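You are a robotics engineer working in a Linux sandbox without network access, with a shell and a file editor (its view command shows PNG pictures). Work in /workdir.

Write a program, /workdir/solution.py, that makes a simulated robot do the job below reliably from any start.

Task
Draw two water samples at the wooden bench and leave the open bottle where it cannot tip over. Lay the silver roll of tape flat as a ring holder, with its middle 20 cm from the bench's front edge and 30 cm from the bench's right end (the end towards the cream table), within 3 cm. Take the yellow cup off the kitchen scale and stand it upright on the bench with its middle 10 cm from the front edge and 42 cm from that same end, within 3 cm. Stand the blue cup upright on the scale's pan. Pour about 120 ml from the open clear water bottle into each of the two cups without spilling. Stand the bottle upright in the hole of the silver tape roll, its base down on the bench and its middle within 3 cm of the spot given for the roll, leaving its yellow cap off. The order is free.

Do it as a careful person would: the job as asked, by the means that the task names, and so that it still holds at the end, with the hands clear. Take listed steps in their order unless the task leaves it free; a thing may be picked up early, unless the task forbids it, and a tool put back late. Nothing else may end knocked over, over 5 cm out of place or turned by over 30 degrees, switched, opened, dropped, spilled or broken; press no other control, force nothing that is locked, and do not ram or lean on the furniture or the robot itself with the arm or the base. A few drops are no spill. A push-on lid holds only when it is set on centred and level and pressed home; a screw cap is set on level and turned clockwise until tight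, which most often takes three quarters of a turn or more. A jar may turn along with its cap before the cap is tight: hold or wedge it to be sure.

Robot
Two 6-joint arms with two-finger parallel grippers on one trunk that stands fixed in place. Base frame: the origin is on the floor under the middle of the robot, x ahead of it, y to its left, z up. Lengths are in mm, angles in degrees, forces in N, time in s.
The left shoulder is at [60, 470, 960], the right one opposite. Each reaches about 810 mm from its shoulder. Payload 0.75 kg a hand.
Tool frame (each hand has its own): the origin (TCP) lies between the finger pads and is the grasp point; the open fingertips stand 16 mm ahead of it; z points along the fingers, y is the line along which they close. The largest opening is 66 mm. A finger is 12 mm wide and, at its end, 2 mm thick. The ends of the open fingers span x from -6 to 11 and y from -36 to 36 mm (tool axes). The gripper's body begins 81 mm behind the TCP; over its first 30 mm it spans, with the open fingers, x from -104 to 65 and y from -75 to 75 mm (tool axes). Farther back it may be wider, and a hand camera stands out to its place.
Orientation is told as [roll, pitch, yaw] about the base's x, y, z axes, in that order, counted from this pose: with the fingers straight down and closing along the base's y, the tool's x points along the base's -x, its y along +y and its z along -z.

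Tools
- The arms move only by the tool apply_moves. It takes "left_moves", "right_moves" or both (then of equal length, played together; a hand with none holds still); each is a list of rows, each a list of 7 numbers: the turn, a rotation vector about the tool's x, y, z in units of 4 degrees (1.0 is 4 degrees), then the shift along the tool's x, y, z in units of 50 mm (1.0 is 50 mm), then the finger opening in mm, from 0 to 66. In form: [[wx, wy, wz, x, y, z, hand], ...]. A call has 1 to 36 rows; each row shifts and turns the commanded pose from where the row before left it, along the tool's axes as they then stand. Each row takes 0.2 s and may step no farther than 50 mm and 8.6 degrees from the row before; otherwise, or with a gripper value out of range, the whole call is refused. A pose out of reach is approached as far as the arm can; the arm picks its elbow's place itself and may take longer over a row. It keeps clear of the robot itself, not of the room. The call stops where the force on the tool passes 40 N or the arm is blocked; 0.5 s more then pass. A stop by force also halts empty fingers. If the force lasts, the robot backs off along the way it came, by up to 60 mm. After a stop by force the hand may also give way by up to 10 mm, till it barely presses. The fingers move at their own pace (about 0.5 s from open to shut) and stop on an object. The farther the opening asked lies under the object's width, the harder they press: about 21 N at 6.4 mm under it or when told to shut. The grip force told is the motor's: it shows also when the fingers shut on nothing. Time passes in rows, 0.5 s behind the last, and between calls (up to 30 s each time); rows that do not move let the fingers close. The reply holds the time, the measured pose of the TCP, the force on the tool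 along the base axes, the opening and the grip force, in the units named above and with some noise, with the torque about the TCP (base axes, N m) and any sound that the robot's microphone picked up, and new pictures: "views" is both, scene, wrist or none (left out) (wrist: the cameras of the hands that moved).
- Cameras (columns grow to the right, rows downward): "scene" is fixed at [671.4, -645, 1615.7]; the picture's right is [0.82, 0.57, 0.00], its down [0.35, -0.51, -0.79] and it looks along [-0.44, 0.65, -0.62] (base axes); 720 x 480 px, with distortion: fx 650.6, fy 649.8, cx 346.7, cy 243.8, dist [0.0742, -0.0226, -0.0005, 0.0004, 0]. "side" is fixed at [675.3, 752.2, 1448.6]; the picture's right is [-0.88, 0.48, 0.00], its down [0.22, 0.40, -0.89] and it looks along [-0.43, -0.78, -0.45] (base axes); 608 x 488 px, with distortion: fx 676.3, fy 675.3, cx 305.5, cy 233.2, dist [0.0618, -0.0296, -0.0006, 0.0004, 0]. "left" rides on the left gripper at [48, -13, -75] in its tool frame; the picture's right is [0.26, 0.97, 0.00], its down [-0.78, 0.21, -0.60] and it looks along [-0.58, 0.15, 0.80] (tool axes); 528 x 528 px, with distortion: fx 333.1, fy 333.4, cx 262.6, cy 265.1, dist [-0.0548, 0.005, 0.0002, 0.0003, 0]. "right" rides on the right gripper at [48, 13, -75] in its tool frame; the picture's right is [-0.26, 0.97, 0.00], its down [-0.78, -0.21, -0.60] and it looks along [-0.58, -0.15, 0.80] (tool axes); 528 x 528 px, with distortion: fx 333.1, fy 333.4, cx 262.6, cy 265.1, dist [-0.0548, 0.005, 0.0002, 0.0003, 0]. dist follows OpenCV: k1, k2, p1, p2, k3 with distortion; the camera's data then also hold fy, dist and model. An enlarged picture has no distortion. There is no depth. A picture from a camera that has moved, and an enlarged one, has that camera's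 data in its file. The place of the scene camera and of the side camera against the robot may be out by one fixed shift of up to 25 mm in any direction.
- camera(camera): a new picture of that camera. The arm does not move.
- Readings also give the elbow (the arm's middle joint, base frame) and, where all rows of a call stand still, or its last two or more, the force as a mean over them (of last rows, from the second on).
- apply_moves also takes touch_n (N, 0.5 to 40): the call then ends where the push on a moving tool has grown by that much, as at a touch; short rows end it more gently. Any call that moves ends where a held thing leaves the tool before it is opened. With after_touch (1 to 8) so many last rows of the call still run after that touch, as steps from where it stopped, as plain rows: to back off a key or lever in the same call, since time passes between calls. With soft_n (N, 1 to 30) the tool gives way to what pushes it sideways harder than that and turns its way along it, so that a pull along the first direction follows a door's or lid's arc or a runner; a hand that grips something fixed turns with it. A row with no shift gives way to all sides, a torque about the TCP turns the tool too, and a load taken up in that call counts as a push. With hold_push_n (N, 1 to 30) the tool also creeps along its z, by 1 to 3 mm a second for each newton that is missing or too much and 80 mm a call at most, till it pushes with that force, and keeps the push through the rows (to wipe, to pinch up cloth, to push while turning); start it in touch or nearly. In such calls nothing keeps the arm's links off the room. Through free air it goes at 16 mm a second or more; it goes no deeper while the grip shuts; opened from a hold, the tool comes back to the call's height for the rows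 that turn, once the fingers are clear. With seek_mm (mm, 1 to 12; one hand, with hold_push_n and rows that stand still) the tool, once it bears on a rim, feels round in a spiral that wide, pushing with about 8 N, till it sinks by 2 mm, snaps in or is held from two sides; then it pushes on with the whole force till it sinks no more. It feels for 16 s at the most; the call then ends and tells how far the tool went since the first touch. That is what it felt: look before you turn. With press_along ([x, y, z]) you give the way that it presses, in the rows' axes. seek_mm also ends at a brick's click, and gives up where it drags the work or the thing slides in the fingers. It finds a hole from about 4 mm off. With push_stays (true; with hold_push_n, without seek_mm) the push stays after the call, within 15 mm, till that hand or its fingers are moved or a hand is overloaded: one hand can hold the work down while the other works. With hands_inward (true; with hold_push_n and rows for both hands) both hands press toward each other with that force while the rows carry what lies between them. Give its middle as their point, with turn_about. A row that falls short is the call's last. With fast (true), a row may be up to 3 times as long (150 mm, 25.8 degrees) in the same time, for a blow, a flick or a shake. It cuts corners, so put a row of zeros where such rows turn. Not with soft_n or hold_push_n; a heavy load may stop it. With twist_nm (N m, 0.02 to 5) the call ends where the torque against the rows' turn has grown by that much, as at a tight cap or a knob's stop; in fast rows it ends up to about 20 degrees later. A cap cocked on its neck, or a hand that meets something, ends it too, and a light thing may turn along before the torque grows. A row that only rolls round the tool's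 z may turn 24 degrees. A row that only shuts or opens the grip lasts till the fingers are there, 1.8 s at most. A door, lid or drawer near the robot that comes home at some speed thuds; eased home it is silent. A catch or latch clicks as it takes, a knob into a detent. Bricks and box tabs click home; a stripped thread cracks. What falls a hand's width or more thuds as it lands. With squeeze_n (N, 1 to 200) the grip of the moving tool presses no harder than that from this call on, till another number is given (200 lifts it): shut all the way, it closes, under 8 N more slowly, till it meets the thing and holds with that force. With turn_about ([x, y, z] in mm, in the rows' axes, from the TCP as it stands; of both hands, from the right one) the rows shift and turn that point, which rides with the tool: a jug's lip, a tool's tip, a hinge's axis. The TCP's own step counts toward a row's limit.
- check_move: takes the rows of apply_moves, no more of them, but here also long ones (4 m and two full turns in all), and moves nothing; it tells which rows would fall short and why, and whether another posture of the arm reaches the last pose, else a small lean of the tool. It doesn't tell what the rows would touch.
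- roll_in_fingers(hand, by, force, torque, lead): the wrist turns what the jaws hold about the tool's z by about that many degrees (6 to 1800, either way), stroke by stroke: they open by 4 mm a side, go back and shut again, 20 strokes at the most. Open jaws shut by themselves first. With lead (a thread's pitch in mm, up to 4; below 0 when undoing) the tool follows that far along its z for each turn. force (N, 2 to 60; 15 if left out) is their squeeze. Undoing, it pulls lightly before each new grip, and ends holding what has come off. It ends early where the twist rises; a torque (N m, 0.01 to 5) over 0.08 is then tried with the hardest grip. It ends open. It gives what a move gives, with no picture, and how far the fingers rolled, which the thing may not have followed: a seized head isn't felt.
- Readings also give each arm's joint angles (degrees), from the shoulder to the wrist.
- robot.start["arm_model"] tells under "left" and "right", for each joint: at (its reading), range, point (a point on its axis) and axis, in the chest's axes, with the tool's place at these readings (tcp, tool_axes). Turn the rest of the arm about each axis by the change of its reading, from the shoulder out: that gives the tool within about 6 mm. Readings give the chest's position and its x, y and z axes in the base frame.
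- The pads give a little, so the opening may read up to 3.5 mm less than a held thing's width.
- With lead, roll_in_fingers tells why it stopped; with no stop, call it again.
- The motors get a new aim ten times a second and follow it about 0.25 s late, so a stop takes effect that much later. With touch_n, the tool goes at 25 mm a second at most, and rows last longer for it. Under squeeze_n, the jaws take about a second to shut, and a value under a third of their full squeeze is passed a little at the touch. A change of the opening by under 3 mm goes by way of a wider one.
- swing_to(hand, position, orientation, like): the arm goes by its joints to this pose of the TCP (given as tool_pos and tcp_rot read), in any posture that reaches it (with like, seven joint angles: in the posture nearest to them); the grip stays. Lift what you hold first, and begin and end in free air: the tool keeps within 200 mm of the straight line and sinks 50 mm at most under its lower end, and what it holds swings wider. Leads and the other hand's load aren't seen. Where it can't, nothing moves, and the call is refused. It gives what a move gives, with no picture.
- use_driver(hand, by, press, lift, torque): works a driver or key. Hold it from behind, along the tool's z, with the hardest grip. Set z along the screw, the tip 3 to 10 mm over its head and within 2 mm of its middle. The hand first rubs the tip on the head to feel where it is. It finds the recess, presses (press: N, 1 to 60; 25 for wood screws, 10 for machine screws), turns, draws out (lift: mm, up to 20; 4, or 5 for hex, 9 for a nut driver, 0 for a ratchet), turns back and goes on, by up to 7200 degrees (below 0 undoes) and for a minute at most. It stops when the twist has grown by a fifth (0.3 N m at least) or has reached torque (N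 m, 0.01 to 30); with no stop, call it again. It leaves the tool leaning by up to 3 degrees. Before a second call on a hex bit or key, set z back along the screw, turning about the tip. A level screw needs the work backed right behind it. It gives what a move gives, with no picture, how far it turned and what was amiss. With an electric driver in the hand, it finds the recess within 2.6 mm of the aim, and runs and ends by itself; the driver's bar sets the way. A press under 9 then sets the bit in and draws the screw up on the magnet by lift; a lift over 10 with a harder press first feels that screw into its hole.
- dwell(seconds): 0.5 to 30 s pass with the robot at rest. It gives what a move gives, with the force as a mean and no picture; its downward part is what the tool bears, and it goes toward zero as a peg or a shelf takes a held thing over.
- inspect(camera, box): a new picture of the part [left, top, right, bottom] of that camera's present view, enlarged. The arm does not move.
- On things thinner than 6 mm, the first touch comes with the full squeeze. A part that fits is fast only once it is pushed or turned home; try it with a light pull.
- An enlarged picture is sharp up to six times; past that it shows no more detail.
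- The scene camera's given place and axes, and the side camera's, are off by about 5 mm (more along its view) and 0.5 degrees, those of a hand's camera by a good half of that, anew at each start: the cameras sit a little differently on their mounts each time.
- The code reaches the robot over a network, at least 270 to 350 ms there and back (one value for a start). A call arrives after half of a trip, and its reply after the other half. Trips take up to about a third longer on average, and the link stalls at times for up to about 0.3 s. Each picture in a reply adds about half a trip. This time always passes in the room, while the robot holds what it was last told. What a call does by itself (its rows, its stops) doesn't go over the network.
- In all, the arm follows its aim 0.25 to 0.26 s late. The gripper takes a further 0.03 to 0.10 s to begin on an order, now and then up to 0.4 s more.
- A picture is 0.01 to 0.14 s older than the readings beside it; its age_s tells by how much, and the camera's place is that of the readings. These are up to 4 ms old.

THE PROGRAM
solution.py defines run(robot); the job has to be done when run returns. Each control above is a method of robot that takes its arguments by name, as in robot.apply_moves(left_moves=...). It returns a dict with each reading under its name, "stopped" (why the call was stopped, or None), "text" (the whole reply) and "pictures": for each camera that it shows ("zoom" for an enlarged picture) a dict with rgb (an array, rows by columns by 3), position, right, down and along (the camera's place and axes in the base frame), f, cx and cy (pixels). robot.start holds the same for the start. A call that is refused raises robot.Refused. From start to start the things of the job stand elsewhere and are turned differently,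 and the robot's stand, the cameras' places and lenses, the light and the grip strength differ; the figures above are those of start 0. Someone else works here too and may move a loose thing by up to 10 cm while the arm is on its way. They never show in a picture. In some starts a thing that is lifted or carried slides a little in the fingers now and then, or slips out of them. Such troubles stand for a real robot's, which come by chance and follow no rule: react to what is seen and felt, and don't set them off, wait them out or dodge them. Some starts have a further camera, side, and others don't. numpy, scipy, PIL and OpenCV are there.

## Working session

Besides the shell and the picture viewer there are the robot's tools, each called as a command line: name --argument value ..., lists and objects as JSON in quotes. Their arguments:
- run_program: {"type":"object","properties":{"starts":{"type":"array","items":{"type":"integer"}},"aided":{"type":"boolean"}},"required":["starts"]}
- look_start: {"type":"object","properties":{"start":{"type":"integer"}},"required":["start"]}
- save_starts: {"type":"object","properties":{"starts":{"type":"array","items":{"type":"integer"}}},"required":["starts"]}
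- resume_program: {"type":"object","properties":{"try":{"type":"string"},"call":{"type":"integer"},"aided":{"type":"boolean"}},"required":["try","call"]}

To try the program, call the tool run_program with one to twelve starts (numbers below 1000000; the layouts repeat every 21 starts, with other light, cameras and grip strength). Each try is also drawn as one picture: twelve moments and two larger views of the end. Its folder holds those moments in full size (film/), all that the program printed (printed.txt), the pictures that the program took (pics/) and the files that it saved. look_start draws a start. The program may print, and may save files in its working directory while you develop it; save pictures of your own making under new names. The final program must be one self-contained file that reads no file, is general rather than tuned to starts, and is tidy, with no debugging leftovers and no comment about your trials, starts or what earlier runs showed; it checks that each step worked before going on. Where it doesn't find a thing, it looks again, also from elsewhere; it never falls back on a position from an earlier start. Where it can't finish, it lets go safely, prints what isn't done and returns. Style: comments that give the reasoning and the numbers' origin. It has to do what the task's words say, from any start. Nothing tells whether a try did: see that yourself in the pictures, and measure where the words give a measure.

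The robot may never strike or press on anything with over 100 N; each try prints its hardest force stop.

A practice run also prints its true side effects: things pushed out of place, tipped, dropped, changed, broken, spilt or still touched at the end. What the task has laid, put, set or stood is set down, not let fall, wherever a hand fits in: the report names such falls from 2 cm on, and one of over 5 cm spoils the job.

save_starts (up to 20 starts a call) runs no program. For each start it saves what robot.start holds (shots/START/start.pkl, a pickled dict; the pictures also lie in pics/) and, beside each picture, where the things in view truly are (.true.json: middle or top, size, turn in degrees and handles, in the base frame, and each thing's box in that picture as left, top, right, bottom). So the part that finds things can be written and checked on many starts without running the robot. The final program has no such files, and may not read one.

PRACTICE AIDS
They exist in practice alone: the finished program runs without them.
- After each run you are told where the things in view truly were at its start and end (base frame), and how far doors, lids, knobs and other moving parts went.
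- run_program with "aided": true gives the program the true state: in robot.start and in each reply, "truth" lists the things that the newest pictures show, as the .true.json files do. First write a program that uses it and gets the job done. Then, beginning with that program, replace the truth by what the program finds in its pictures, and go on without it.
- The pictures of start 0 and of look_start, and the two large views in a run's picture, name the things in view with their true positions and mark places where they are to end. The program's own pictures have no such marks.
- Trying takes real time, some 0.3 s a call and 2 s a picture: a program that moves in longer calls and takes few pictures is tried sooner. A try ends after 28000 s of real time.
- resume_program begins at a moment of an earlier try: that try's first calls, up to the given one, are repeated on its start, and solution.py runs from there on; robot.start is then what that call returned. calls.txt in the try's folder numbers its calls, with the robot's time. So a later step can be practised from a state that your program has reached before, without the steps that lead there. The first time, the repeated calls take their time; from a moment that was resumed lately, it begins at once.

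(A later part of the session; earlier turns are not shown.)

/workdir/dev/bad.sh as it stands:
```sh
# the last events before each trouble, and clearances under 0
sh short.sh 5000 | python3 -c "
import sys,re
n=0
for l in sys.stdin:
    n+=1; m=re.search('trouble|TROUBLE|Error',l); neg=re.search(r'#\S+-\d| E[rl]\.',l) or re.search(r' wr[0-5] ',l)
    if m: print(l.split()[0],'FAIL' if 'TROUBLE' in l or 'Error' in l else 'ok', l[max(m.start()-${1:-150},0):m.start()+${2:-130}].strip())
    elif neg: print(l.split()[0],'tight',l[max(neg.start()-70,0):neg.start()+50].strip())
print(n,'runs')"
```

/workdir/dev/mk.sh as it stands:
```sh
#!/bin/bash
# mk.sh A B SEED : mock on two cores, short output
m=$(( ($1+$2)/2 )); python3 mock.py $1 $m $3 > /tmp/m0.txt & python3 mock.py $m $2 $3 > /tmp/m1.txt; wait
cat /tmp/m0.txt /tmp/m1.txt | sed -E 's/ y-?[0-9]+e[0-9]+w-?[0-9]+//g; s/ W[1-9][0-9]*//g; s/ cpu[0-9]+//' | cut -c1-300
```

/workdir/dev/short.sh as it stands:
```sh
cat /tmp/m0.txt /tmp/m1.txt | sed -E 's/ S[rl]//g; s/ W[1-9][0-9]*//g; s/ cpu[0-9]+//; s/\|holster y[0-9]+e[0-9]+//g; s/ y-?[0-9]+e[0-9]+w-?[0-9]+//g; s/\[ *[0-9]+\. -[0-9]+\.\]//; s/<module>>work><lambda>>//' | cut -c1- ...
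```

run_program --starts '[443,444,447,449,451,452,453,455]' --aided true

```text
start 443: the program ran to its end; ended at 496 s after 300 calls; force stops 0; side effects: none; picture: runs/036_start443/film.png
truly, at the start (base frame, mm): duct tape middle [371.0, -276.0, 924.0], turned -105.0 degrees; side bench top top [573.0, 200.0, 900.0], turned -90.0 degrees; plastic cup middle [448.0, 20.0, 968.0], turned -90.0 degrees; plastic cup middle [290.0, -10.0, 950.0], turned -90.0 degrees; kitchen scale pan top [468.0, 20.0, 918.0], turned -90.0 degrees; full water bottle middle [515.0, -131.0, 1006.0], turned 85.0 degrees; force gauge power button middle [313.0, 341.0, 942.0], slid to -0.0 (shut 0.0, open 2.0); force gauge anvil middle [406.0, 323.0, 961.0], slid to -0.0 (shut 0.0, open 12.0); force gauge zero button middle [317.0, 291.0, 942.0], slid to -0.0 (shut 0.0, open 2.0); force gauge middle [370.0, 320.0, 924.0], turned -86.0 degrees; microfibre cloth middle [391.0, 649.0, 903.0]; bolt middle [540.0, 260.0, 909.0], turned -80.0 degrees; left side bench drawer middle [446.0, 529.0, 778.0], slid to 0.0 (shut 0.0, open 415.0); sponge middle [620.0, 359.0, 916.0]; rechargeable cell middle [371.0, 145.0, 905.0], turned -86.0 degrees; rechargeable cell middle [416.0, 145.0, 905.0], turned -97.0 degrees
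truly, at the end (base frame, mm): duct tape middle [450.0, -249.0, 924.0], turned -106.0 degrees; side bench top top [573.0, 200.0, 900.0], turned -90.0 degrees; plastic cup middle [349.0, -127.0, 950.0], turned -90.0 degrees; plastic cup middle [470.0, 13.0, 968.0], turned -74.0 degrees; kitchen scale pan top [468.0, 20.0, 918.0], turned -90.0 degrees; full water bottle middle [444.0, -252.0, 1006.0], turned 104.0 degrees; force gauge power button middle [313.0, 341.0, 942.0], slid to -0.0 (shut 0.0, open 2.0); force gauge anvil middle [406.0, 323.0, 961.0], slid to -0.0 (shut 0.0, open 12.0); force gauge zero button middle [317.0, 291.0, 942.0], slid to -0.0 (shut 0.0, open 2.0); force gauge middle [370.0, 320.0, 924.0], turned -86.0 degrees; microfibre cloth middle [391.0, 649.0, 903.0]; bolt middle [540.0, 260.0, 909.0], turned -80.0 degrees; left side bench drawer middle [446.0, 529.0, 778.0], slid to 0.0 (shut 0.0, open 415.0); sponge middle [620.0, 359.0, 916.0]; rechargeable cell middle [371.0, 145.0, 905.0], turned -86.0 degrees; rechargeable cell middle [416.0, 145.0, 905.0], turned -97.0 degrees
truly, parts that move: force gauge power button slides from 0 (shut) to 2 (open) mm: -0 at the start, -0 to -0 on the way, -0 at the end; force gauge anvil slides from 0 (shut) to 12 (open) mm: -0 at the start, -0 to -0 on the way, -0 at the end; force gauge zero button slides from 0 (shut) to 2 (open) mm: -0 at the start, -0 to -0 on the way, -0 at the end; left side bench drawer slides from 0 (shut) to 415 (open) mm: 0 at the start, 0 to 0 on the way, 0 at the end; kitchen scale tare button slides from 0 (shut) to 2 (open) mm: -0 at the start, -0 to -0 on the way, -0 at the end; right side bench drawer slides from 0 (shut) to 415 (open) mm: 0 at the start, 0 to 0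 on the way, 0 at the end; cell charger front contact spring slides from 0 (shut) to 5 (open) mm: -0 at the start, -0 to -0 on the way, -0 at the end; cell charger back contact spring slides from 0 (shut) to 5 (open) mm: -0 at the start, -0 to -0 on the way, -0 at the end
The yellow cup holds 117 ml.
Going back a step: the bottle has slipped.
Going back a step: the held thing left the tool (staged).
Going back a step: the yellow cup has slipped.
Going back a step: the blue cup has slipped.
The blue cup holds 118 ml.
The job is done.

start 444: the program ran to its end; ended at 568 s after 341 calls; force stops 0; side effects: none; picture: runs/036_start444/film.png
truly, at the start (base frame, mm): duct tape middle [323.0, -190.0, 924.0], turned -28.0 degrees; side bench top top [573.0, 250.0, 900.0], turned -90.0 degrees; plastic cup middle [448.0, 70.0, 968.0], turned -90.0 degrees; plastic cup middle [290.0, 40.0, 950.0], turned -90.0 degrees; kitchen scale pan top [468.0, 70.0, 918.0], turned -90.0 degrees; full water bottle middle [493.0, -69.0, 1006.0], turned -71.0 degrees; force gauge power button middle [313.0, 391.0, 942.0], slid to -0.0 (shut 0.0, open 2.0); force gauge anvil middle [406.0, 373.0, 961.0], slid to -0.0 (shut 0.0, open 12.0); force gauge zero button middle [317.0, 341.0, 942.0], slid to -0.0 (shut 0.0, open 2.0); force gauge middle [370.0, 370.0, 924.0], turned -86.0 degrees; microfibre cloth middle [391.0, 699.0, 903.0]; bolt middle [540.0, 310.0, 909.0], turned -80.0 degrees; rechargeable cell middle [371.0, 195.0, 905.0], turned -86.0 degrees; rechargeable cell middle [416.0, 195.0, 905.0], turned -97.0 degrees; lid middle [300.0, 150.0, 906.0], turned -90.0 degrees; sponge middle [620.0, 409.0, 916.0]
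truly, at the end (base frame, mm): duct tape middle [449.0, -199.0, 924.0], turned -39.0 degrees; side bench top top [573.0, 250.0, 900.0], turned -90.0 degrees; plastic cup middle [347.0, -83.0, 950.0], turned -80.0 degrees; plastic cup middle [472.0, 67.0, 968.0], turned -61.0 degrees; kitchen scale pan top [468.0, 70.0, 918.0], turned -90.0 degrees; full water bottle middle [448.0, -199.0, 1006.0], turned -69.0 degrees; force gauge power button middle [313.0, 391.0, 942.0], slid to -0.0 (shut 0.0, open 2.0); force gauge anvil middle [406.0, 373.0, 961.0], slid to -0.0 (shut 0.0, open 12.0); force gauge zero button middle [317.0, 341.0, 942.0], slid to -0.0 (shut 0.0, open 2.0); force gauge middle [370.0, 370.0, 924.0], turned -86.0 degrees; microfibre cloth middle [391.0, 699.0, 903.0]; bolt middle [540.0, 310.0, 909.0], turned -80.0 degrees; rechargeable cell middle [371.0, 195.0, 905.0], turned -86.0 degrees; rechargeable cell middle [416.0, 195.0, 905.0], turned -97.0 degrees; sponge middle [620.0, 409.0, 916.0]; lid middle [300.0, 150.0, 906.0], turned -90.0 degrees
truly, parts that move: force gauge power button slides from 0 (shut) to 2 (open) mm: -0 at the start, -0 to -0 on the way, -0 at the end; force gauge anvil slides from 0 (shut) to 12 (open) mm: -0 at the start, -0 to -0 on the way, -0 at the end; force gauge zero button slides from 0 (shut) to 2 (open) mm: -0 at the start, -0 to -0 on the way, -0 at the end; kitchen scale tare button slides from 0 (shut) to 2 (open) mm: -0 at the start, -0 to -0 on the way, -0 at the end; right side bench drawer slides from 0 (shut) to 415 (open) mm: 0 at the start, 0 to 0 on the way, 0 at the end; cell charger front contact spring slides from 0 (shut) to 5 (open) mm: -0 at the start, -0 to -0 on the way, -0 at the end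; cell charger back contact spring slides from 0 (shut) to 5 (open) mm: -0 at the start, -0 to -0 on the way, -0 at the end; spray bottle trigger turns from 0 (shut) to 20 (open) degrees: -0 at the start, -0 to -0 on the way, -0 at the end
The yellow cup holds 123 ml.
Going back a step: stopped in row 5 (left hand): the held thing left the tool; the commanded pose is now the measured one.
Going back a step: the yellow cup has slipped.
Going back a step: the blue cup has slipped.
Going back a step: the bottle has slipped.
The blue cup holds 121 ml.
The job is done.

start 447: the program ran to its end; ended at 532 s after 307 calls; force stops 0; side effects: none; picture: runs/036_start447/film.png
truly, at the start (base frame, mm): duct tape middle [372.0, -224.0, 924.0], turned -10.0 degrees; side bench top top [623.0, 250.0, 900.0], turned -90.0 degrees; plastic cup middle [498.0, 70.0, 968.0], turned -90.0 degrees; plastic cup middle [331.0, 29.0, 950.0], turned 101.0 degrees; kitchen scale pan top [518.0, 70.0, 918.0], turned -90.0 degrees; full water bottle middle [543.0, -77.0, 1006.0], turned 119.0 degrees; force gauge power button middle [363.0, 391.0, 942.0], slid to -0.0 (shut 0.0, open 2.0); force gauge zero button middle [367.0, 341.0, 942.0], slid to -0.0 (shut 0.0, open 2.0); force gauge anvil middle [456.0, 373.0, 961.0], slid to -0.0 (shut 0.0, open 12.0); force gauge middle [420.0, 370.0, 924.0], turned -86.0 degrees; microfibre cloth middle [441.0, 699.0, 903.0]; rechargeable cell middle [421.0, 195.0, 905.0], turned -86.0 degrees; rechargeable cell middle [466.0, 195.0, 905.0], turned -97.0 degrees; lid middle [350.0, 150.0, 906.0], turned -90.0 degrees; bolt middle [590.0, 310.0, 909.0], turned -80.0 degrees; sponge middle [670.0, 409.0, 916.0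]
truly, at the end (base frame, mm): duct tape middle [499.0, -197.0, 924.0], turned -13.0 degrees; side bench top top [623.0, 250.0, 900.0], turned -90.0 degrees; plastic cup middle [402.0, -75.0, 950.0], turned -114.0 degrees; plastic cup middle [523.0, 63.0, 968.0], turned 139.0 degrees; kitchen scale pan top [518.0, 70.0, 918.0], turned -90.0 degrees; full water bottle middle [499.0, -199.0, 1006.0], turned 83.0 degrees; force gauge power button middle [363.0, 391.0, 942.0], slid to -0.0 (shut 0.0, open 2.0); force gauge zero button middle [367.0, 341.0, 942.0], slid to -0.0 (shut 0.0, open 2.0); force gauge anvil middle [456.0, 373.0, 961.0], slid to -0.0 (shut 0.0, open 12.0); force gauge middle [420.0, 370.0, 924.0], turned -86.0 degrees; microfibre cloth middle [441.0, 699.0, 903.0]; rechargeable cell middle [421.0, 195.0, 905.0], turned -86.0 degrees; rechargeable cell middle [466.0, 195.0, 905.0], turned -97.0 degrees; lid middle [350.0, 150.0, 906.0], turned -90.0 degrees; bolt middle [590.0, 310.0, 909.0], turned -80.0 degrees; nut middle [590.0, 245.0, 904.0], turned -30.0 degrees
truly, parts that move: force gauge power button slides from 0 (shut) to 2 (open) mm: -0 at the start, -0 to -0 on the way, -0 at the end; force gauge zero button slides from 0 (shut) to 2 (open) mm: -0 at the start, -0 to -0 on the way, -0 at the end; force gauge anvil slides from 0 (shut) to 12 (open) mm: -0 at the start, -0 to -0 on the way, -0 at the end; kitchen scale tare button slides from 0 (shut) to 2 (open) mm: -0 at the start, -0 to -0 on the way, -0 at the end; cell charger front contact spring slides from 0 (shut) to 5 (open) mm: -0 at the start, -0 to -0 on the way, -0 at the end; cell charger back contact spring slides from 0 (shut) to 5 (open) mm: -0 at the start,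 -0 to -0 on the way, -0 at the end; spray bottle trigger turns from 0 (shut) to 20 (open) degrees: -0 at the start, -0 to -0 on the way, -0 at the end
The yellow cup holds 122 ml.
Going back a step: the yellow cup has slipped.
Going back a step: the blue cup has slipped.
Going back a step: the bottle has slipped.
The blue cup holds 119 ml.
The job is done.

start 449: the program ran to its end; ended at 455 s after 266 calls; force stops 0; side effects: none; picture: runs/036_start449/film.png
truly, at the start (base frame, mm): duct tape middle [304.0, -152.0, 924.0], turned -99.0 degrees; plastic cup middle [448.0, 120.0, 968.0], turned -90.0 degrees; plastic cup middle [284.0, 110.0, 950.0], turned 97.0 degrees; kitchen scale pan top [468.0, 120.0, 918.0], turned -90.0 degrees; full water bottle middle [510.0, -24.0, 1006.0], turned 44.0 degrees; force gauge power button middle [313.0, 441.0, 942.0], slid to -0.0 (shut 0.0, open 2.0); force gauge anvil middle [406.0, 423.0, 961.0], slid to -0.0 (shut 0.0, open 12.0); force gauge zero button middle [317.0, 391.0, 942.0], slid to -0.0 (shut 0.0, open 2.0); force gauge middle [370.0, 420.0, 924.0], turned -86.0 degrees; rechargeable cell middle [371.0, 245.0, 905.0], turned -86.0 degrees; rechargeable cell middle [416.0, 245.0, 905.0], turned -97.0 degrees; bolt middle [540.0, 360.0, 909.0], turned -80.0 degrees; lid middle [300.0, 200.0, 906.0], turned -90.0 degrees; microfibre cloth middle [391.0, 749.0, 903.0]; nut middle [540.0, 295.0, 904.0], turned -30.0 degrees; bolt middle [585.0, 340.0, 909.0], turned 20.0 degrees
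truly, at the end (base frame, mm): duct tape middle [451.0, -147.0, 924.0], turned -110.0 degrees; plastic cup middle [351.0, -29.0, 950.0], turned -137.0 degrees; plastic cup middle [468.0, 120.0, 968.0], turned 114.0 degrees; kitchen scale pan top [468.0, 120.0, 918.0], turned -90.0 degrees; full water bottle middle [452.0, -148.0, 1006.0], turned 60.0 degrees; force gauge anvil middle [406.0, 423.0, 961.0], slid to -0.0 (shut 0.0, open 12.0); force gauge zero button middle [317.0, 391.0, 942.0], slid to -0.0 (shut 0.0, open 2.0); force gauge middle [370.0, 420.0, 924.0], turned -86.0 degrees; rechargeable cell middle [371.0, 245.0, 905.0], turned -86.0 degrees; rechargeable cell middle [416.0, 245.0, 905.0], turned -97.0 degrees; lid middle [300.0, 200.0, 906.0], turned -90.0 degrees; nut middle [540.0, 295.0, 904.0], turned -30.0 degrees; sponge middle [620.0, 459.0, 916.0]; nut middle [585.0, 275.0, 904.0], turned 70.0 degrees
truly, parts that move: force gauge power button slides from 0 (shut) to 2 (open) mm: -0 at the start, -0 to -0 on the way, -0 at the end; force gauge anvil slides from 0 (shut) to 12 (open) mm: -0 at the start, -0 to -0 on the way, -0 at the end; force gauge zero button slides from 0 (shut) to 2 (open) mm: -0 at the start, -0 to -0 on the way, -0 at the end; kitchen scale tare button slides from 0 (shut) to 2 (open) mm: -0 at the start, -0 to -0 on the way, -0 at the end; right side bench drawer slides from 0 (shut) to 415 (open) mm: 0 at the start, 0 to 0 on the way, 0 at the end; cell charger back contact spring slides from 0 (shut) to 5 (open) mm: -0 at the start, -0 to -0 on the way, -0 at the end; cell charger front contact spring slides from 0 (shut) to 5 (open) mm: -0 at the start, -0 to -0 on the way, -0 at the end; spray bottle trigger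 turns from 0 (shut) to 20 (open) degrees: -0 at the start, -0 to -0 on the way, -0 at the end
The yellow cup holds 120 ml.
Going back a step: the yellow cup has slipped.
Going back a step: the blue cup has slipped.
The blue cup holds 118 ml.
The job is done.

start 451: the program ran to its end; ended at 573 s after 323 calls; force stops 0; side effects: none; picture: runs/036_start451/film.png
truly, at the start (base frame, mm): duct tape middle [370.0, -160.0, 924.0], turned -90.0 degrees; side bench top top [623.0, 300.0, 900.0], turned -90.0 degrees; plastic cup middle [498.0, 120.0, 968.0], turned -90.0 degrees; plastic cup middle [340.0, 90.0, 950.0], turned -90.0 degrees; kitchen scale pan top [518.0, 120.0, 918.0], turned -90.0 degrees; full water bottle middle [501.0, -44.0, 1006.0], turned -81.0 degrees; force gauge power button middle [363.0, 441.0, 942.0], slid to -0.0 (shut 0.0, open 2.0); force gauge zero button middle [367.0, 391.0, 942.0], slid to -0.0 (shut 0.0, open 2.0); force gauge anvil middle [456.0, 423.0, 961.0], slid to -0.0 (shut 0.0, open 12.0); force gauge middle [420.0, 420.0, 924.0], turned -86.0 degrees; rechargeable cell middle [421.0, 245.0, 905.0], turned -86.0 degrees; lid middle [350.0, 200.0, 906.0], turned -90.0 degrees; rechargeable cell middle [466.0, 245.0, 905.0], turned -97.0 degrees; bolt middle [590.0, 360.0, 909.0], turned -80.0 degrees; microfibre cloth middle [441.0, 749.0, 903.0]; nut middle [590.0, 295.0, 904.0], turned -30.0 degrees
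truly, at the end (base frame, mm): duct tape middle [498.0, -149.0, 924.0], turned -107.0 degrees; side bench top top [623.0, 300.0, 900.0], turned -90.0 degrees; plastic cup middle [404.0, -41.0, 950.0], turned -88.0 degrees; plastic cup middle [527.0, 117.0, 968.0], turned -73.0 degrees; kitchen scale pan top [518.0, 120.0, 918.0], turned -90.0 degrees; full water bottle middle [497.0, -149.0, 1006.0], turned -60.0 degrees; force gauge power button middle [363.0, 441.0, 942.0], slid to -0.0 (shut 0.0, open 2.0); force gauge zero button middle [367.0, 391.0, 942.0], slid to -0.0 (shut 0.0, open 2.0); force gauge anvil middle [456.0, 423.0, 961.0], slid to -0.0 (shut 0.0, open 12.0); force gauge middle [420.0, 420.0, 924.0], turned -86.0 degrees; rechargeable cell middle [421.0, 245.0, 905.0], turned -86.0 degrees; lid middle [350.0, 200.0, 906.0], turned -90.0 degrees; rechargeable cell middle [466.0, 245.0, 905.0], turned -97.0 degrees; bolt middle [590.0, 360.0, 909.0], turned -80.0 degrees; microfibre cloth middle [441.0, 749.0, 903.0]; nut middle [590.0, 295.0, 904.0], turned -30.0 degrees
truly, parts that move: force gauge power button slides from 0 (shut) to 2 (open) mm: -0 at the start, -0 to -0 on the way, -0 at the end; force gauge zero button slides from 0 (shut) to 2 (open) mm: -0 at the start, -0 to -0 on the way, -0 at the end; force gauge anvil slides from 0 (shut) to 12 (open) mm: -0 at the start, -0 to -0 on the way, -0 at the end; kitchen scale tare button slides from 0 (shut) to 2 (open) mm: -0 at the start, -0 to -0 on the way, -0 at the end; right side bench drawer slides from 0 (shut) to 415 (open) mm: 0 at the start, 0 to 0 on the way, 0 at the end; cell charger front contact spring slides from 0 (shut) to 5 (open) mm: -0 at the start, -0 to -0 on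 the way, -0 at the end; cell charger back contact spring slides from 0 (shut) to 5 (open) mm: -0 at the start, -0 to -0 on the way, -0 at the end; spray bottle trigger turns from 0 (shut) to 20 (open) degrees: -0 at the start, -0 to -0 on the way, -0 at the end
The yellow cup holds 121 ml.
Going back a step: the yellow cup has slipped.
Going back a step: the blue cup has slipped.
Stopped: there is no room to pour into the blue cup.
The blue cup holds 118 ml.
The job is done.

start 452: the program ran to its end; ended at 478 s after 291 calls; force stops 0; side effects: none; picture: runs/036_start452/film.png
truly, at the start (base frame, mm): duct tape middle [399.0, -196.0, 924.0], turned -10.0 degrees; side bench top top [623.0, 250.0, 900.0], turned -90.0 degrees; plastic cup middle [498.0, 70.0, 968.0], turned -90.0 degrees; plastic cup middle [328.0, 47.0, 950.0], turned -92.0 degrees; kitchen scale pan top [518.0, 70.0, 918.0], turned -90.0 degrees; full water bottle middle [544.0, -72.0, 1006.0], turned 81.0 degrees; force gauge power button middle [363.0, 391.0, 942.0], slid to -0.0 (shut 0.0, open 2.0); force gauge zero button middle [367.0, 341.0, 942.0], slid to -0.0 (shut 0.0, open 2.0); force gauge anvil middle [456.0, 373.0, 961.0], slid to -0.0 (shut 0.0, open 12.0); force gauge middle [420.0, 370.0, 924.0], turned -86.0 degrees; microfibre cloth middle [441.0, 699.0, 903.0]; rechargeable cell middle [421.0, 195.0, 905.0], turned -86.0 degrees; lid middle [350.0, 150.0, 906.0], turned -90.0 degrees; rechargeable cell middle [466.0, 195.0, 905.0], turned -97.0 degrees; bolt middle [590.0, 310.0, 909.0], turned -80.0 degrees; nut middle [590.0, 245.0, 904.0], turned -30.0 degrees
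truly, at the end (base frame, mm): duct tape middle [500.0, -201.0, 924.0], turned -14.0 degrees; side bench top top [623.0, 250.0, 900.0], turned -90.0 degrees; plastic cup middle [397.0, -88.0, 950.0], turned -86.0 degrees; plastic cup middle [513.0, 63.0, 968.0], turned -93.0 degrees; kitchen scale pan top [518.0, 70.0, 918.0], turned -90.0 degrees; full water bottle middle [498.0, -200.0, 1006.0], turned 86.0 degrees; force gauge power button middle [363.0, 391.0, 942.0], slid to -0.0 (shut 0.0, open 2.0); force gauge zero button middle [367.0, 341.0, 942.0], slid to -0.0 (shut 0.0, open 2.0); force gauge anvil middle [456.0, 373.0, 961.0], slid to -0.0 (shut 0.0, open 12.0); force gauge middle [420.0, 370.0, 924.0], turned -86.0 degrees; microfibre cloth middle [441.0, 699.0, 903.0]; rechargeable cell middle [421.0, 195.0, 905.0], turned -86.0 degrees; rechargeable cell middle [466.0, 195.0, 905.0], turned -97.0 degrees; lid middle [350.0, 150.0, 906.0], turned -90.0 degrees; bolt middle [590.0, 310.0, 909.0], turned -80.0 degrees; sponge middle [670.0, 409.0, 916.0]
truly, parts that move: force gauge power button slides from 0 (shut) to 2 (open) mm: -0 at the start, -0 to -0 on the way, -0 at the end; force gauge zero button slides from 0 (shut) to 2 (open) mm: -0 at the start, -0 to -0 on the way, -0 at the end; force gauge anvil slides from 0 (shut) to 12 (open) mm: -0 at the start, -0 to -0 on the way, -0 at the end; kitchen scale tare button slides from 0 (shut) to 2 (open) mm: -0 at the start, -0 to -0 on the way, -0 at the end; cell charger front contact spring slides from 0 (shut) to 5 (open) mm: -0 at the start, -0 to -0 on the way, -0 at the end; cell charger back contact spring slides from 0 (shut) to 5 (open) mm: -0 at the start, -0 to -0 on the way, -0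 at the end; spray bottle trigger turns from 0 (shut) to 20 (open) degrees: -0 at the start, -0 to -0 on the way, -0 at the end
The yellow cup holds 124 ml.
Going back a step: the blue cup is not where it was.
Going back a step: the blue cup has come down on something.
Going back a step: the blue cup has slipped.
The blue cup holds 118 ml.
The job is done.

start 453: the program ran to its end; ended at 493 s after 287 calls; force stops 0; side effects: none; picture: runs/036_start453/film.png
truly, at the start (base frame, mm): duct tape middle [379.0, -174.0, 924.0], turned -107.0 degrees; side bench top top [573.0, 300.0, 900.0], turned -90.0 degrees; plastic cup middle [448.0, 120.0, 968.0], turned -90.0 degrees; plastic cup middle [290.0, 90.0, 950.0], turned -90.0 degrees; kitchen scale pan top [468.0, 120.0, 918.0], turned -90.0 degrees; full water bottle middle [514.0, -19.0, 1006.0], turned 160.0 degrees; force gauge power button middle [313.0, 441.0, 942.0], slid to -0.0 (shut 0.0, open 2.0); force gauge anvil middle [406.0, 423.0, 961.0], slid to -0.0 (shut 0.0, open 12.0); force gauge zero button middle [317.0, 391.0, 942.0], slid to -0.0 (shut 0.0, open 2.0); force gauge middle [370.0, 420.0, 924.0], turned -86.0 degrees; rechargeable cell middle [371.0, 245.0, 905.0], turned -86.0 degrees; rechargeable cell middle [416.0, 245.0, 905.0], turned -97.0 degrees; bolt middle [540.0, 360.0, 909.0], turned -80.0 degrees; lid middle [300.0, 200.0, 906.0], turned -90.0 degrees; microfibre cloth middle [391.0, 749.0, 903.0]; nut middle [540.0, 295.0, 904.0], turned -30.0 degrees
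truly, at the end (base frame, mm): duct tape middle [451.0, -149.0, 924.0], turned -79.0 degrees; side bench top top [573.0, 300.0, 900.0], turned -90.0 degrees; plastic cup middle [355.0, -19.0, 950.0], turned -101.0 degrees; plastic cup middle [468.0, 118.0, 968.0], turned -67.0 degrees; kitchen scale pan top [468.0, 120.0, 918.0], turned -90.0 degrees; full water bottle middle [446.0, -151.0, 1006.0], turned -174.0 degrees; force gauge anvil middle [406.0, 423.0, 961.0], slid to -0.0 (shut 0.0, open 12.0); force gauge middle [370.0, 420.0, 924.0], turned -86.0 degrees; rechargeable cell middle [371.0, 245.0, 905.0], turned -86.0 degrees; rechargeable cell middle [416.0, 245.0, 905.0], turned -97.0 degrees; bolt middle [540.0, 360.0, 909.0], turned -80.0 degrees; lid middle [300.0, 200.0, 906.0], turned -90.0 degrees; nut middle [540.0, 295.0, 904.0], turned -30.0 degrees; bolt middle [585.0, 340.0, 909.0], turned 20.0 degrees; sponge middle [620.0, 459.0, 916.0]; nut middle [585.0, 275.0, 904.0], turned 70.0 degrees
truly, parts that move: force gauge power button slides from 0 (shut) to 2 (open) mm: -0 at the start, -0 to -0 on the way, -0 at the end; force gauge anvil slides from 0 (shut) to 12 (open) mm: -0 at the start, -0 to -0 on the way, -0 at the end; force gauge zero button slides from 0 (shut) to 2 (open) mm: -0 at the start, -0 to -0 on the way, -0 at the end; kitchen scale tare button slides from 0 (shut) to 2 (open) mm: -0 at the start, -0 to -0 on the way, -0 at the end; right side bench drawer slides from 0 (shut) to 415 (open) mm: 0 at the start, 0 to 0 on the way, 0 at the end; spray bottle trigger turns from 0 (shut) to 20 (open) degrees: -0 at the start, -0 to -0 on the way, -0 at the end; cell charger front contact spring slides from 0 (shut) to 5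 (open) mm: -0 at the start, -0 to -0 on the way, -0 at the end; cell charger back contact spring slides from 0 (shut) to 5 (open) mm: -0 at the start, -0 to -0 on the way, -0 at the end
Going back a step: the roll is not where it was.
The yellow cup holds 116 ml.
Going back a step: the bottle has slipped.
Going back a step: the held thing left the tool (staged).
Going back a step: the yellow cup has slipped.
Going back a step: the blue cup has slipped.
The blue cup holds 115 ml.
The job is done.

start 455: the program ran to its end; ended at 508 s after 301 calls; force stops 0; side effects: none; picture: runs/036_start455/film.png
truly, at the start (base frame, mm): duct tape middle [325.0, -228.0, 924.0], turned 102.0 degrees; plastic cup middle [448.0, 70.0, 968.0], turned -90.0 degrees; plastic cup middle [279.0, 32.0, 950.0], turned -104.0 degrees; kitchen scale pan top [468.0, 70.0, 918.0], turned -90.0 degrees; full water bottle middle [435.0, -81.0, 1006.0], turned -101.0 degrees; force gauge power button middle [313.0, 391.0, 942.0], slid to -0.0 (shut 0.0, open 2.0); force gauge anvil middle [406.0, 373.0, 961.0], slid to -0.0 (shut 0.0, open 12.0); force gauge zero button middle [317.0, 341.0, 942.0], slid to -0.0 (shut 0.0, open 2.0); force gauge middle [370.0, 370.0, 924.0], turned -86.0 degrees; microfibre cloth middle [391.0, 699.0, 903.0]; bolt middle [540.0, 310.0, 909.0], turned -80.0 degrees; rechargeable cell middle [371.0, 195.0, 905.0], turned -86.0 degrees; rechargeable cell middle [416.0, 195.0, 905.0], turned -97.0 degrees; lid middle [300.0, 150.0, 906.0], turned -90.0 degrees; sponge middle [620.0, 409.0, 916.0]; bolt middle [585.0, 290.0, 909.0], turned 20.0 degrees
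truly, at the end (base frame, mm): duct tape middle [448.0, -199.0, 924.0], turned 97.0 degrees; plastic cup middle [350.0, -83.0, 950.0], turned -114.0 degrees; plastic cup middle [471.0, 66.0, 968.0], turned -71.0 degrees; kitchen scale pan top [468.0, 70.0, 918.0], turned -90.0 degrees; full water bottle middle [444.0, -204.0, 1006.0], turned -133.0 degrees; force gauge power button middle [313.0, 391.0, 942.0], slid to -0.0 (shut 0.0, open 2.0); force gauge anvil middle [406.0, 373.0, 961.0], slid to -0.0 (shut 0.0, open 12.0); force gauge zero button middle [317.0, 341.0, 942.0], slid to -0.0 (shut 0.0, open 2.0); force gauge middle [370.0, 370.0, 924.0], turned -86.0 degrees; bolt middle [540.0, 310.0, 909.0], turned -80.0 degrees; rechargeable cell middle [371.0, 195.0, 905.0], turned -86.0 degrees; rechargeable cell middle [416.0, 195.0, 905.0], turned -97.0 degrees; sponge middle [620.0, 409.0, 916.0]; lid middle [300.0, 150.0, 906.0], turned -90.0 degrees
truly, parts that move: force gauge power button slides from 0 (shut) to 2 (open) mm: -0 at the start, -0 to -0 on the way, -0 at the end; force gauge anvil slides from 0 (shut) to 12 (open) mm: -0 at the start, -0 to -0 on the way, -0 at the end; force gauge zero button slides from 0 (shut) to 2 (open) mm: -0 at the start, -0 to -0 on the way, -0 at the end; kitchen scale tare button slides from 0 (shut) to 2 (open) mm: -0 at the start, -0 to -0 on the way, -0 at the end; right side bench drawer slides from 0 (shut) to 415 (open) mm: 0 at the start, 0 to 0 on the way, 0 at the end; cell charger back contact spring slides from 0 (shut) to 5 (open) mm: -0 at the start, -0 to -0 on the way, -0 at the end; cell charger front contact spring slides from 0 (shut) to 5 (open) mm: -0 at the start, -0 to -0 on the way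, -0 at the end; spray bottle trigger turns from 0 (shut) to 20 (open) degrees: -0 at the start, -0 to -0 on the way, -0 at the end
The yellow cup holds 116 ml.
Going back a step: the held thing left the tool (staged).
Going back a step: the yellow cup has slipped.
Going back a step: the blue cup has slipped.
The blue cup holds 118 ml.
The job is done.
```

```bash
cd /workdir; grep -E "STAGED|REALIGNED|BAD|MISSED|MISHAP|STOPPED|put bottle" runs/036*/log.txt | cut -c14-200; echo; grep -B25 -A12 "let_go" runs/036_start451/log.txt | grep -v "check "| cut -c1-170
```

```text
t443/log.txt:112   201s STAGED DROP bottle 25 31 [ 454.1 -251.9  966.9] 165
t443/log.txt:115   207s MISHAP right the bottle has slipped
t443/log.txt:138   244s STAGED DROP yellow 14 23 [ 362.9 -121.4  936.7] 52
t443/log.txt:140   248s MISHAP left the held thing left the tool (staged)
t443/log.txt:141   250s MISHAP left the yellow cup has slipped
t443/log.txt:196   331s STAGED DROP blue 14 23 [439.    8.8 937.3] -76
t443/log.txt:202   337s MISHAP left the blue cup has slipped
t444/log.txt:143   250s STAGED DROP yellow 4 24 [437.5  38.6 937.3] -58
t444/log.txt:145   254s STOPPED stopped in row 5 (left hand): the held thing left the tool; the commanded pose is now the measured one
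t444/log.txt:145   254s MISHAP left stopped in row 5 (left hand): the held thing left the tool; the commanded pose is now the measured one
t444/log.txt:147   257s MISHAP left the yellow cup has slipped
t444/log.txt:153   262s   check left [left] ta4/15,ye2/27,sc8/8 -> ta3/20,ye3/29,bo2/2,sc8/8 BAD 
t444/log.txt:201   341s STAGED DROP blue 14 23 [440.9  64.6 935.3] -84
t444/log.txt:207   348s MISHAP left the blue cup has slipped
t444/log.txt:223   375s STAGED DROP bottle 17 28 [555.1 -34.6 992.2] 13
t444/log.txt:226   382s MISHAP right the bottle has slipped
t447/log.txt:155   271s STAGED DROP yellow 3 23 [490.7  49.1 936.7] -50
t447/log.txt:161   280s MISHAP left the yellow cup has slipped
t447/log.txt:183   317s STAGED DROP blue 14 23 [486.3  66.7 940.9] -67
t447/log.txt:189   323s MISHAP left the blue cup has slipped
t447/log.txt:205   351s STAGED DROP bottle 15 22 [569.9 -46.9 955.4] 39
t447/log.txt:208   357s MISHAP right the bottle has slipped
t449/log.txt: 73   142s STAGED DROP bottle 8 11 [525.1  27.8 935.9] 2
t449/log.txt:148   255s STAGED DROP yellow 5 24 [431.9  90.3 937.9] -47
t449/log.txt:154   264s MISHAP left the yellow cup has slipped
t449/log.txt:177   302s STAGED DROP blue 13 23 [421.5 119.4 937.8] -78
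t449/log.txt:183   308s MISHAP left the blue cup has slipped
t451/log.txt:120   209s STAGED DROP bottle 16 24 [ 498.7 -128.3  966.4] 158
t451/log.txt:127   215s   fit [left,right,scene,side] seen tape,yellow,blue,scale,bench MISSED ['bottle']  
t451/log.txt:155   266s STAGED DROP yellow 6 24 [465.3  81.2 938.4] -41
t451/log.txt:161   274s MISHAP left the yellow cup has slipped
t451/log.txt:184   311s STAGED DROP blue 8 22 [408.4 100.5 939.1] -27
t451/log.txt:190   318s MISHAP left the blue cup has slipped
t452/log.txt: 73   140s STAGED DROP bottle 9 12 [581.8 -19.1 937.9] 1
t452/log.txt:148   253s STAGED DROP yellow 3 24 [490.9  53.2 938.4] -70
t452/log.txt:173   290s MISHAP left the blue cup is not where it was
t452/log.txt:191   320s STAGED DROP blue 12 22 [469.8  57.3 939.5] -75
t452/log.txt:200   335s MISHAP left the blue cup has come down on something
t452/log.txt:208   340s MISHAP left the blue cup has slipped
t453/log.txt: 22    54s MISHAP right the roll is not where it was
t453/log.txt:125   219s STAGED DROP bottle 17 23 [ 457.5 -141.6  965.1] 177
t453/log.txt:128   225s MISHAP right the bottle has slipped
t453/log.txt:150   262s STAGED DROP yellow 15 24 [358.1 -20.4 940.1] 58
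t453/log.txt:152   267s MISHAP left the held thing left the tool (staged)
t453/log.txt:153   269s MISHAP left the yellow cup has slipped
t453/log.txt:177   306s STAGED DROP blue 9 22 [379.6 103.8 936.9] -38
t453/log.txt:183   314s MISHAP left the blue cup has slipped
t455/log.txt: 75   146s STAGED DROP bottle 11 16 [525.  -19.  934.2] 7
t455/log.txt:155   269s STAGED DROP yellow 19 24 [349.4 -76.8 925.1] 70
t455/log.txt:157   273s MISHAP left the held thing left the tool (staged)
t455/log.txt:158   275s MISHAP left the yellow cup has slipped
t455/log.txt:211   357s STAGED DROP blue 19 24 [462.8  70.  937.2] -80
t455/log.txt:217   363s MISHAP left the blue cup has slipped
t455/log.txt:294   489s   fit [right,scene,side] seen yellow,blue,scale,bench MISSED ['tape']  

179   304s   grip left 0 -> 2.6
179   304s   best_yaw -> -37.60
180   306s   move left [ 363.  108. 1008.]y-65d66 err[-1.3  2.2 -3.9] 0.7deg q[48  8 93  7 54 -8] F8
183   306s   seat blue 34 29 12 11 28 25 27 35 26 of 37 
183   306s   fit [left,scene,side] seen tape,yellow,blue,scale,bench  blue@[ 36.4 -33.9  83.7] foot[333.6  85.5 922.9] lean4.9
183   306s   route -> [[ 366.  109. 1026.]y-63d66,[ 449.  128. 1026.]y-49d67,[ 533.  146. 1026.]y-35d67,[ 533.  146. 1026.]y-35d67]
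184   311s STAGED DROP blue 8 22 [408.4 100.5 939.1] -27
185   313s   grip left 14 -> 13.7
186   315s   grip left 0 -> 3.1
187   318s   move left [ 533.  146. 1026.]y-35d67 err[-3.2  1.5 -6.1] 0.8deg q[35 28 58 -1 68 -2] F21
190   318s   seat blue 15 36 36 35 13 13 36 35 10 of 34 
190   318s   fit [left,scene,side] seen tape,yellow,blue,bottle,scale,bench  blue@[ 38.1 -32.5 103.7] foot[521.5 118.2 919.8] lean3.8
190   318s MISHAP left the blue cup has slipped
190   318s >> recover left
190   318s >> release left
191   323s   grip left 36.0 -> 36.0
192   324s   move left [ 535.  146. 1052.]y-35d66 err[-2.9  1.9 -7.2] 0.7deg q[35 28 52 -1 73 -2] F25
193   327s   move left [ 507.  166. 1089.]y-35d66 err[-1.6  0.4 -5.2] 0.9deg q[35 21 58 -1 74 -2] F23
196   327s   fit [left,scene,side] seen tape,yellow,bottle,scale,bench  
196   327s   search blue 0.63 [521.5 118.2 918. ]
196   327s   fit [left,scene,side] seen blue blue=[520.7 118.3 918. ] 
196   327s >> pour blue
196   327s >> let_go
196   327s >> release left
197   335s   move left [ 300.  470. 1158.]y-169d89 err[ 1.6  1.1 -3.1] 0.7deg q[  0 -20  90  -1 107   1] F13
197   335s >> release right
198   338s   grip right 66.0 -> 65.9
199   340s   move right [ 477. -157. 1026.]y37d15 err[ 0.8 -0.4  1.8] 0.4deg q[ 37   6 120   0 -21   0] F17
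200   343s   move right [ 429. -193. 1051.]y37d15 err[-0.8 -0.   0.5] 0.2deg q[ 37  -8 130   1 -18  -1] F15
203   343s   fit [right,scene,side] seen tape,yellow,blue,scale,bench  
203   343s   search bottle 0.52 [ 491.2 -146.5  900. ]
203   343s   fit [right,scene,side] seen bottle bottle=[ 491.9 -146.3  900. ] 
204   348s   move right [ 429. -193. 1218.]y37d-4 err[0.6 1.4 1.3] 0.5deg q[ 37 -17 119   3 -17  -3] F9
207   359s   swing right [ 301. -470. 1161.]y180d90 err[-1.4  0.2 -1.7] 0.7deg q[  0 -19  90   0 108   2] F7
```

```bash
cd /workdir; awk '$1>=119 && $1<=138' runs/036_start451/log.txt | grep -v "check left"| cut -c1-180; echo; awk '$1>=190 && $1<=212' runs/036_start452/log.txt | grep -v "check left"| cut -c1-180; echo;  awk '$1>=143 && $1<=162' runs/036_start444/log.txt | cut -c1-180
```

```text
119   205s   move left [ 319.  -14. 1064.]y-35d40 err[-0.5 -0.5  0.2] 0.4deg q[ 72  13  86 -42  43  58] F4
119   205s   route -> [[ 558.   17. 1064.]y30d4,[ 524.  -66. 1064.]y33d4,[ 490. -149. 1064.]y37d5,[ 490. -149. 1064.]y37d5]
120   209s STAGED DROP bottle 16 24 [ 498.7 -128.3  966.4] 158
121   211s   grip right 66 -> 66.0
122   213s   grip right 0 -> 53.5
123   215s   move right [ 490. -149. 1064.]y37d5 err[-2.6  0.8 -0.6] 0.5deg q[ 37   7 118   0 -31   1] F18
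127   215s   seat bottle 10 7 14 11 10 14 6 9 8 of 60 UNSEATED
127   215s   check right [right]   
127   215s   fit [left,right,scene,side] seen tape,yellow,blue,scale,bench MISSED ['bottle']  
127   215s   seat bottle 91 75 136 136 135 111 129 116 57 32 135 75 134 22 of 149 
127   215s   fit [left,right,scene,side] seen bottle bottle=[ 494.9 -143.4  942.7] bottle@[122.2   0.4  18.1] foot[ 494.9 -143.4  942.7] lean12.8
128   224s   move right [ 506. -136. 1086.]y36d17 err[-3.2 -0.1 -1.7] 0.8deg q[ 37   6 105  10  -5 -10] F17
129   225s   move right [ 506. -136. 1086.]y36d17 err[ 0.8  0.1 -0.2] 0.4deg q[ 37   6 105  11  -4 -11] F18
130   229s   move right [ 506. -136. 1052.]y36d17 err[-0.8 -0.1  1.4] 0.2deg q[ 37   9 108   4 -10  -4] F6
134   229s   seat bottle 28 28 16 9 27 27 29 26 28 of 28 
134   229s   check right [right]   
134   229s   fit [left,right,scene,side] seen tape,yellow,blue,bottle,scale,bench  bottle@[122.6   0.4  17.5] foot[ 491.5 -148.   930.6] lean0.6
134   229s   check right [left,scene,side] bo99/106  
134   229s >> lower bottle [ 491.7 -148.2  900. ]
135   234s   move right [ 506. -136. 1025.]y36d17 err[0.1 0.7 0.3] 0.1deg q[ 37  11 111   2 -16  -2] F5
136   236s   move right [ 506. -136. 1020.]y37d17 err[-3.7  0.5 -1.1] 0.7deg q[ 37  12 111   0 -18   0] F7
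137   238s   move right [ 506. -136. 1020.]y37d16 err[-3.9 -0.3 -0.9] 0.5deg q[ 37  12 112   0 -18   0] F9
137   238s >> put yellow [bench,[100.00,420.00]]
137   238s >> straddle yellow [393.9 -28.2 900. ]
137   238s   plan_pinch -> [15,1,58,-39.01]
137   238s >> release left
137   238s   choose_pinch -> [1,58,-39.01]
138   243s   move left [ 498.  164. 1095.]y-46d58 err[-2.8 -1.7 -3.8] 0.8deg q[33 14 70  7 62 -6] F18

190   315s   seat blue 15 15 3 3 11 10 17 14 17 of 22 UNSEATED
190   315s   fit [left,scene,side] seen tape,yellow,blue,bottle,scale,bench  blue@[ 63.  -31.1  68.3] foot[348.3  23.9 916.3] lean4.2
190   315s   route -> [[ 383.   41. 1027.]y-62d50,[ 462.   67. 1027.]y-52d50,[ 541.   92. 1027.]y-41d50,[ 541.   92. 1027.]y-41d50]
191   320s STAGED DROP blue 12 22 [469.8  57.3 939.5] -75
192   322s   grip left 14 -> 13.9
193   324s   grip left 0 -> 1.5
194   327s   move left [ 541.   92. 1027.]y-41d50 err[-5.1 -3.1 -6.1] 0.9deg q[39 26 68  0 45 -6] F19
197   327s   seat blue 10 10 12 16 8 9 12 11 5 of 16 UNSEATED
197   327s   fit [left,scene,side] seen tape,yellow,blue,bottle,scale  blue@[ 69.2 -30.6  65.4] foot[513.7  76.4 936.5] lean3.7
198   331s   move left [ 542.   91. 1029.]y-42d46 err[-2.9 -0.2 -1.9] 0.6deg q[39 24 72  1 38 -6] F24
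199   332s   move left [ 542.   91. 1029.]y-42d46 err[-2.   0.3 -2.2] 0.6deg q[39 24 73  0 38 -6] F23
199   332s >> lower blue [518.2  70.4 918. ]
200   335s   move left [ 542.   91. 1016.]y-42d46 err[-12.9   1.3  -8.8] 2.0deg q[39 24 74  0 35 -6] F10
200   335s MISHAP left the blue cup has come down on something
200   335s >> recover left
201   336s   move left [ 545.   91. 1047.]y-42d46 err[ 4.3 -0.5  6.9] 0.7deg q[39 25 69  1 42 -6] F19
204   336s   seat blue 12 10 16 17 8 9 14 13 6 of 15 UNSEATED
204   336s   fit [left,scene,side] seen tape,yellow,blue,bottle,scale  blue@[ 65.5 -30.1  70.1] foot[526.1  64.9 943.9] lean2.7
204   336s >> put blue [scale,[18.00,0.00]]
204   336s   best_yaw -> -41.08
204   336s   route -> [[ 547.   90. 1039.]y-42d46,[ 544.   91. 1039.]y-42d48,[ 542.   92. 1039.]y-42d49,[ 542.   92. 1029.]y-42d49]
205   340s   move left [ 542.   92. 1029.]y-42d49 err[-1.7 -1.  -2.5] 0.2deg q[39 26 68  1 44 -6] F12
208   340s   seat blue 10 5 15 18 9 11 13 11 10 of 16 
208   340s   fit [left,scene,side] seen tape,yellow,blue,bottle,scale,bench  blue@[ 81.6 -30.4  84.4] foot[513.8  67.7 917.5] lean1.7
208   340s MISHAP left the blue cup has slipped
208   340s >> recover left
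208   340s >> release left
209   345s   grip left 36.0 -> 35.8
210   346s   move left [ 539.   89. 1052.]y-43d49 err[-3.1 -2.9 -2.3] 0.7deg q[40 25 64  0 48 -5] F8
211   349s   move left [ 507.  118. 1078.]y-43d49 err[-1.5 -2.8 -3.7] 0.6deg q[39 16 75  1 48 -6] F21

143   250s STAGED DROP yellow 4 24 [437.5  38.6 937.3] -58
144   252s   grip left 14 -> 13.7
145   254s STOPPED stopped in row 5 (left hand): the held thing left the tool; the commanded pose is now the measured one
145   254s MISHAP left stopped in row 5 (left hand): the held thing left the tool; the commanded pose is now the measured one
146   255s >> recover left
147   257s   move left [ 465.   67. 1047.]y-42d61 err[-1.7  1.6 -3.9] 0.4deg q[45 24 64 -2 64 -4] F22
147   257s MISHAP left the yellow cup has slipped
147   257s >> recover left
147   257s >> release left
148   259s   grip left 36.0 -> 35.6
149   260s   move left [ 466.   68. 1052.]y-43d60 err[-0.  -0.  -0.1] 0.0deg q[45 24 64 -2 64 -4] F17
150   262s   move left [ 439.   94. 1086.]y-43d60 err[0.5 0.2 1.5] 0.1deg q[45 16 70 -2 66 -4] F21
153   262s   check left [left] ta4/15,ye2/27,sc8/8 -> ta3/20,ye3/29,bo2/2,sc8/8 BAD 
153   262s   fit [left,scene,side] seen tape,blue,bottle,scale,bench  
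153   262s   search yellow 0.52 [422.4  14.  918. ]
153   262s   fit [left,scene,side] seen yellow yellow=[423.   12.9 918. ] 
153   262s >> put yellow [bench,[100.00,420.00]]
153   262s >> straddle yellow [350.5 -78.6 900. ]
153   262s   plan_pinch -> [15,1,58,-36.53]
153   262s >> release left
153   262s   choose_pinch -> [1,58,-36.53]
154   268s   move left [ 428.   56. 1095.]y-44d58 err[-1.1  0.6 -1.4] 0.4deg q[50 18 64 -5 66 12] F21
157   268s   check left [left] ta31/36,ye17/19,bo23/24,sc7/7  
157   268s   fit [left,scene,side] seen tape,blue,bottle,scale,bench  
157   268s   search yellow 0.57 [423.  13. 918.]
157   268s   fit [left,scene,side] seen yellow yellow=[422.7  13.  918. ] 
158   272s   move left [ 447.   38. 1052.]y-44d58 err[ 0.3 -1.  -0.9] 0.3deg q[49 24 64 -4 61 12] F20
161   272s   check left [left] ta18/19,ye27/28,bo9/9,sc5/5  
161   272s   fit [left,scene,side] seen tape,blue,bottle,scale,bench  
161   272s   search yellow 0.52 [422.8  13.  918. ]
161   272s   fit [left,scene,side] seen yellow yellow=[422.9  13.  918. ] 
162   277s   grip left 36.0 -> 35.8
```

```bash
cd /workdir/dev; export OMP_NUM_THREADS=1 OPENBLAS_NUM_THREADS=1; CHAOS=.8 ./mk.sh 0 168 >/dev/null; sh bad.sh | cut -c1-260
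```

```text
5 tight 102,24 w-31 |yellow (15) l1,58,-39 ~-12 |blue (15) l1,66,-49 ~-11 ~-11 El.release37 El.release37 |pour w-31 |withdraw {}
11 FAIL w (15) l1,50,-46 >yellow[128. 545.] |pour |yellow (15) l1,50,-49 >yellow[202. 571.] |pour >bottle[337. 444.] |pour >bottle[356. 531.] |pour B0,102,13 trouble there is no free way for what the hand holds pour>carry>route |holster |bottle |pour B-0,102,1
32 tight 32   |tape (15) r-1,88,39 ~-8 Er.release37 >tape[165. 340.] |tape (15) r-1,88,2
50 tight 2 ~-9 |blue (15) l1,75,-58 >blue[ 52. 591.] |blue (15) l1,75,-54 ~-10 #l.carry-2 |pour w-28 |withdraw {'put:blue': -2} w
59 tight 59   |tape (15) r-1,88,39 ~-8 Er.release38 >yellow[250. 561.] |pour >bottle[244
61 tight 61   |tape (15) r-1,88,48 ~-12 Er.release35 |pour Er.reach_r.approac.travel36 B-
71 tight low (15) l1,58,-50 ~-9 |pour >blue[138. 594.] |blue (15) l1,75,-45 ~-7 El.release34 |pour B0,122,20 El.watch.travel37 w-
73 tight ,45 >tape[ 69. 228.] |tape (15) r-1,88,39 ~-11 #r.carry3 ~-6 #r.lower3 Er.release35 |pour Er.reach_r.approac.travel36 B0
75 tight |pour B-16,102,21 >yellow[142. 584.] |pour |yellow (15) l1,75,-46 ~-11 El.release37 |pour >blue[ 37. 462.] |pour B-16,10
109 FAIL 347. 449.] |pour >bottle[405. 512.] |pour B0,102,25 >yellow[184. 531.] |pour |yellow (15) l1,66,-35 >yellow[233. 532.] |pour >bottle[401. 606.] |pour trouble there is no room to grasp the bottle pour>grasp>reach_round_bottle |pour TROUBLE there is no 
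124 tight 124   |tape (15) r-1,88,48 ~-11 Er.release37 |pour Er.reach_r.approac.travel38 B-
126 FAIL 126   |tape (15) r-1,88,43 |pour >bottle[306. 447.] |pour >bottle[347. 514.] |pour trouble there is no room to grasp the bottle pour>grasp>reach_round_bottle |pour TROUBLE there is no room to grasp the bottle <mod
150 tight 47 |pour >blue[ 53. 483.] |pour B-8,102,20 w-34 |yellow (15) l1,58,-46 El.carry33 ~3 #l.carry.settle5 |blue (15) l1,66,-
158 tight 158   |tape (15) r-1,88,39 ~-9 #r.carry5 Er.release36 |pour Er.reach_r.approac.travel37 B-
166 tight 166   |tape (15) r-1,88,48 ~-12 #r.carry3 Er.release34 |pour Er.reach_r.approac.travel36 B-
168 runs
```

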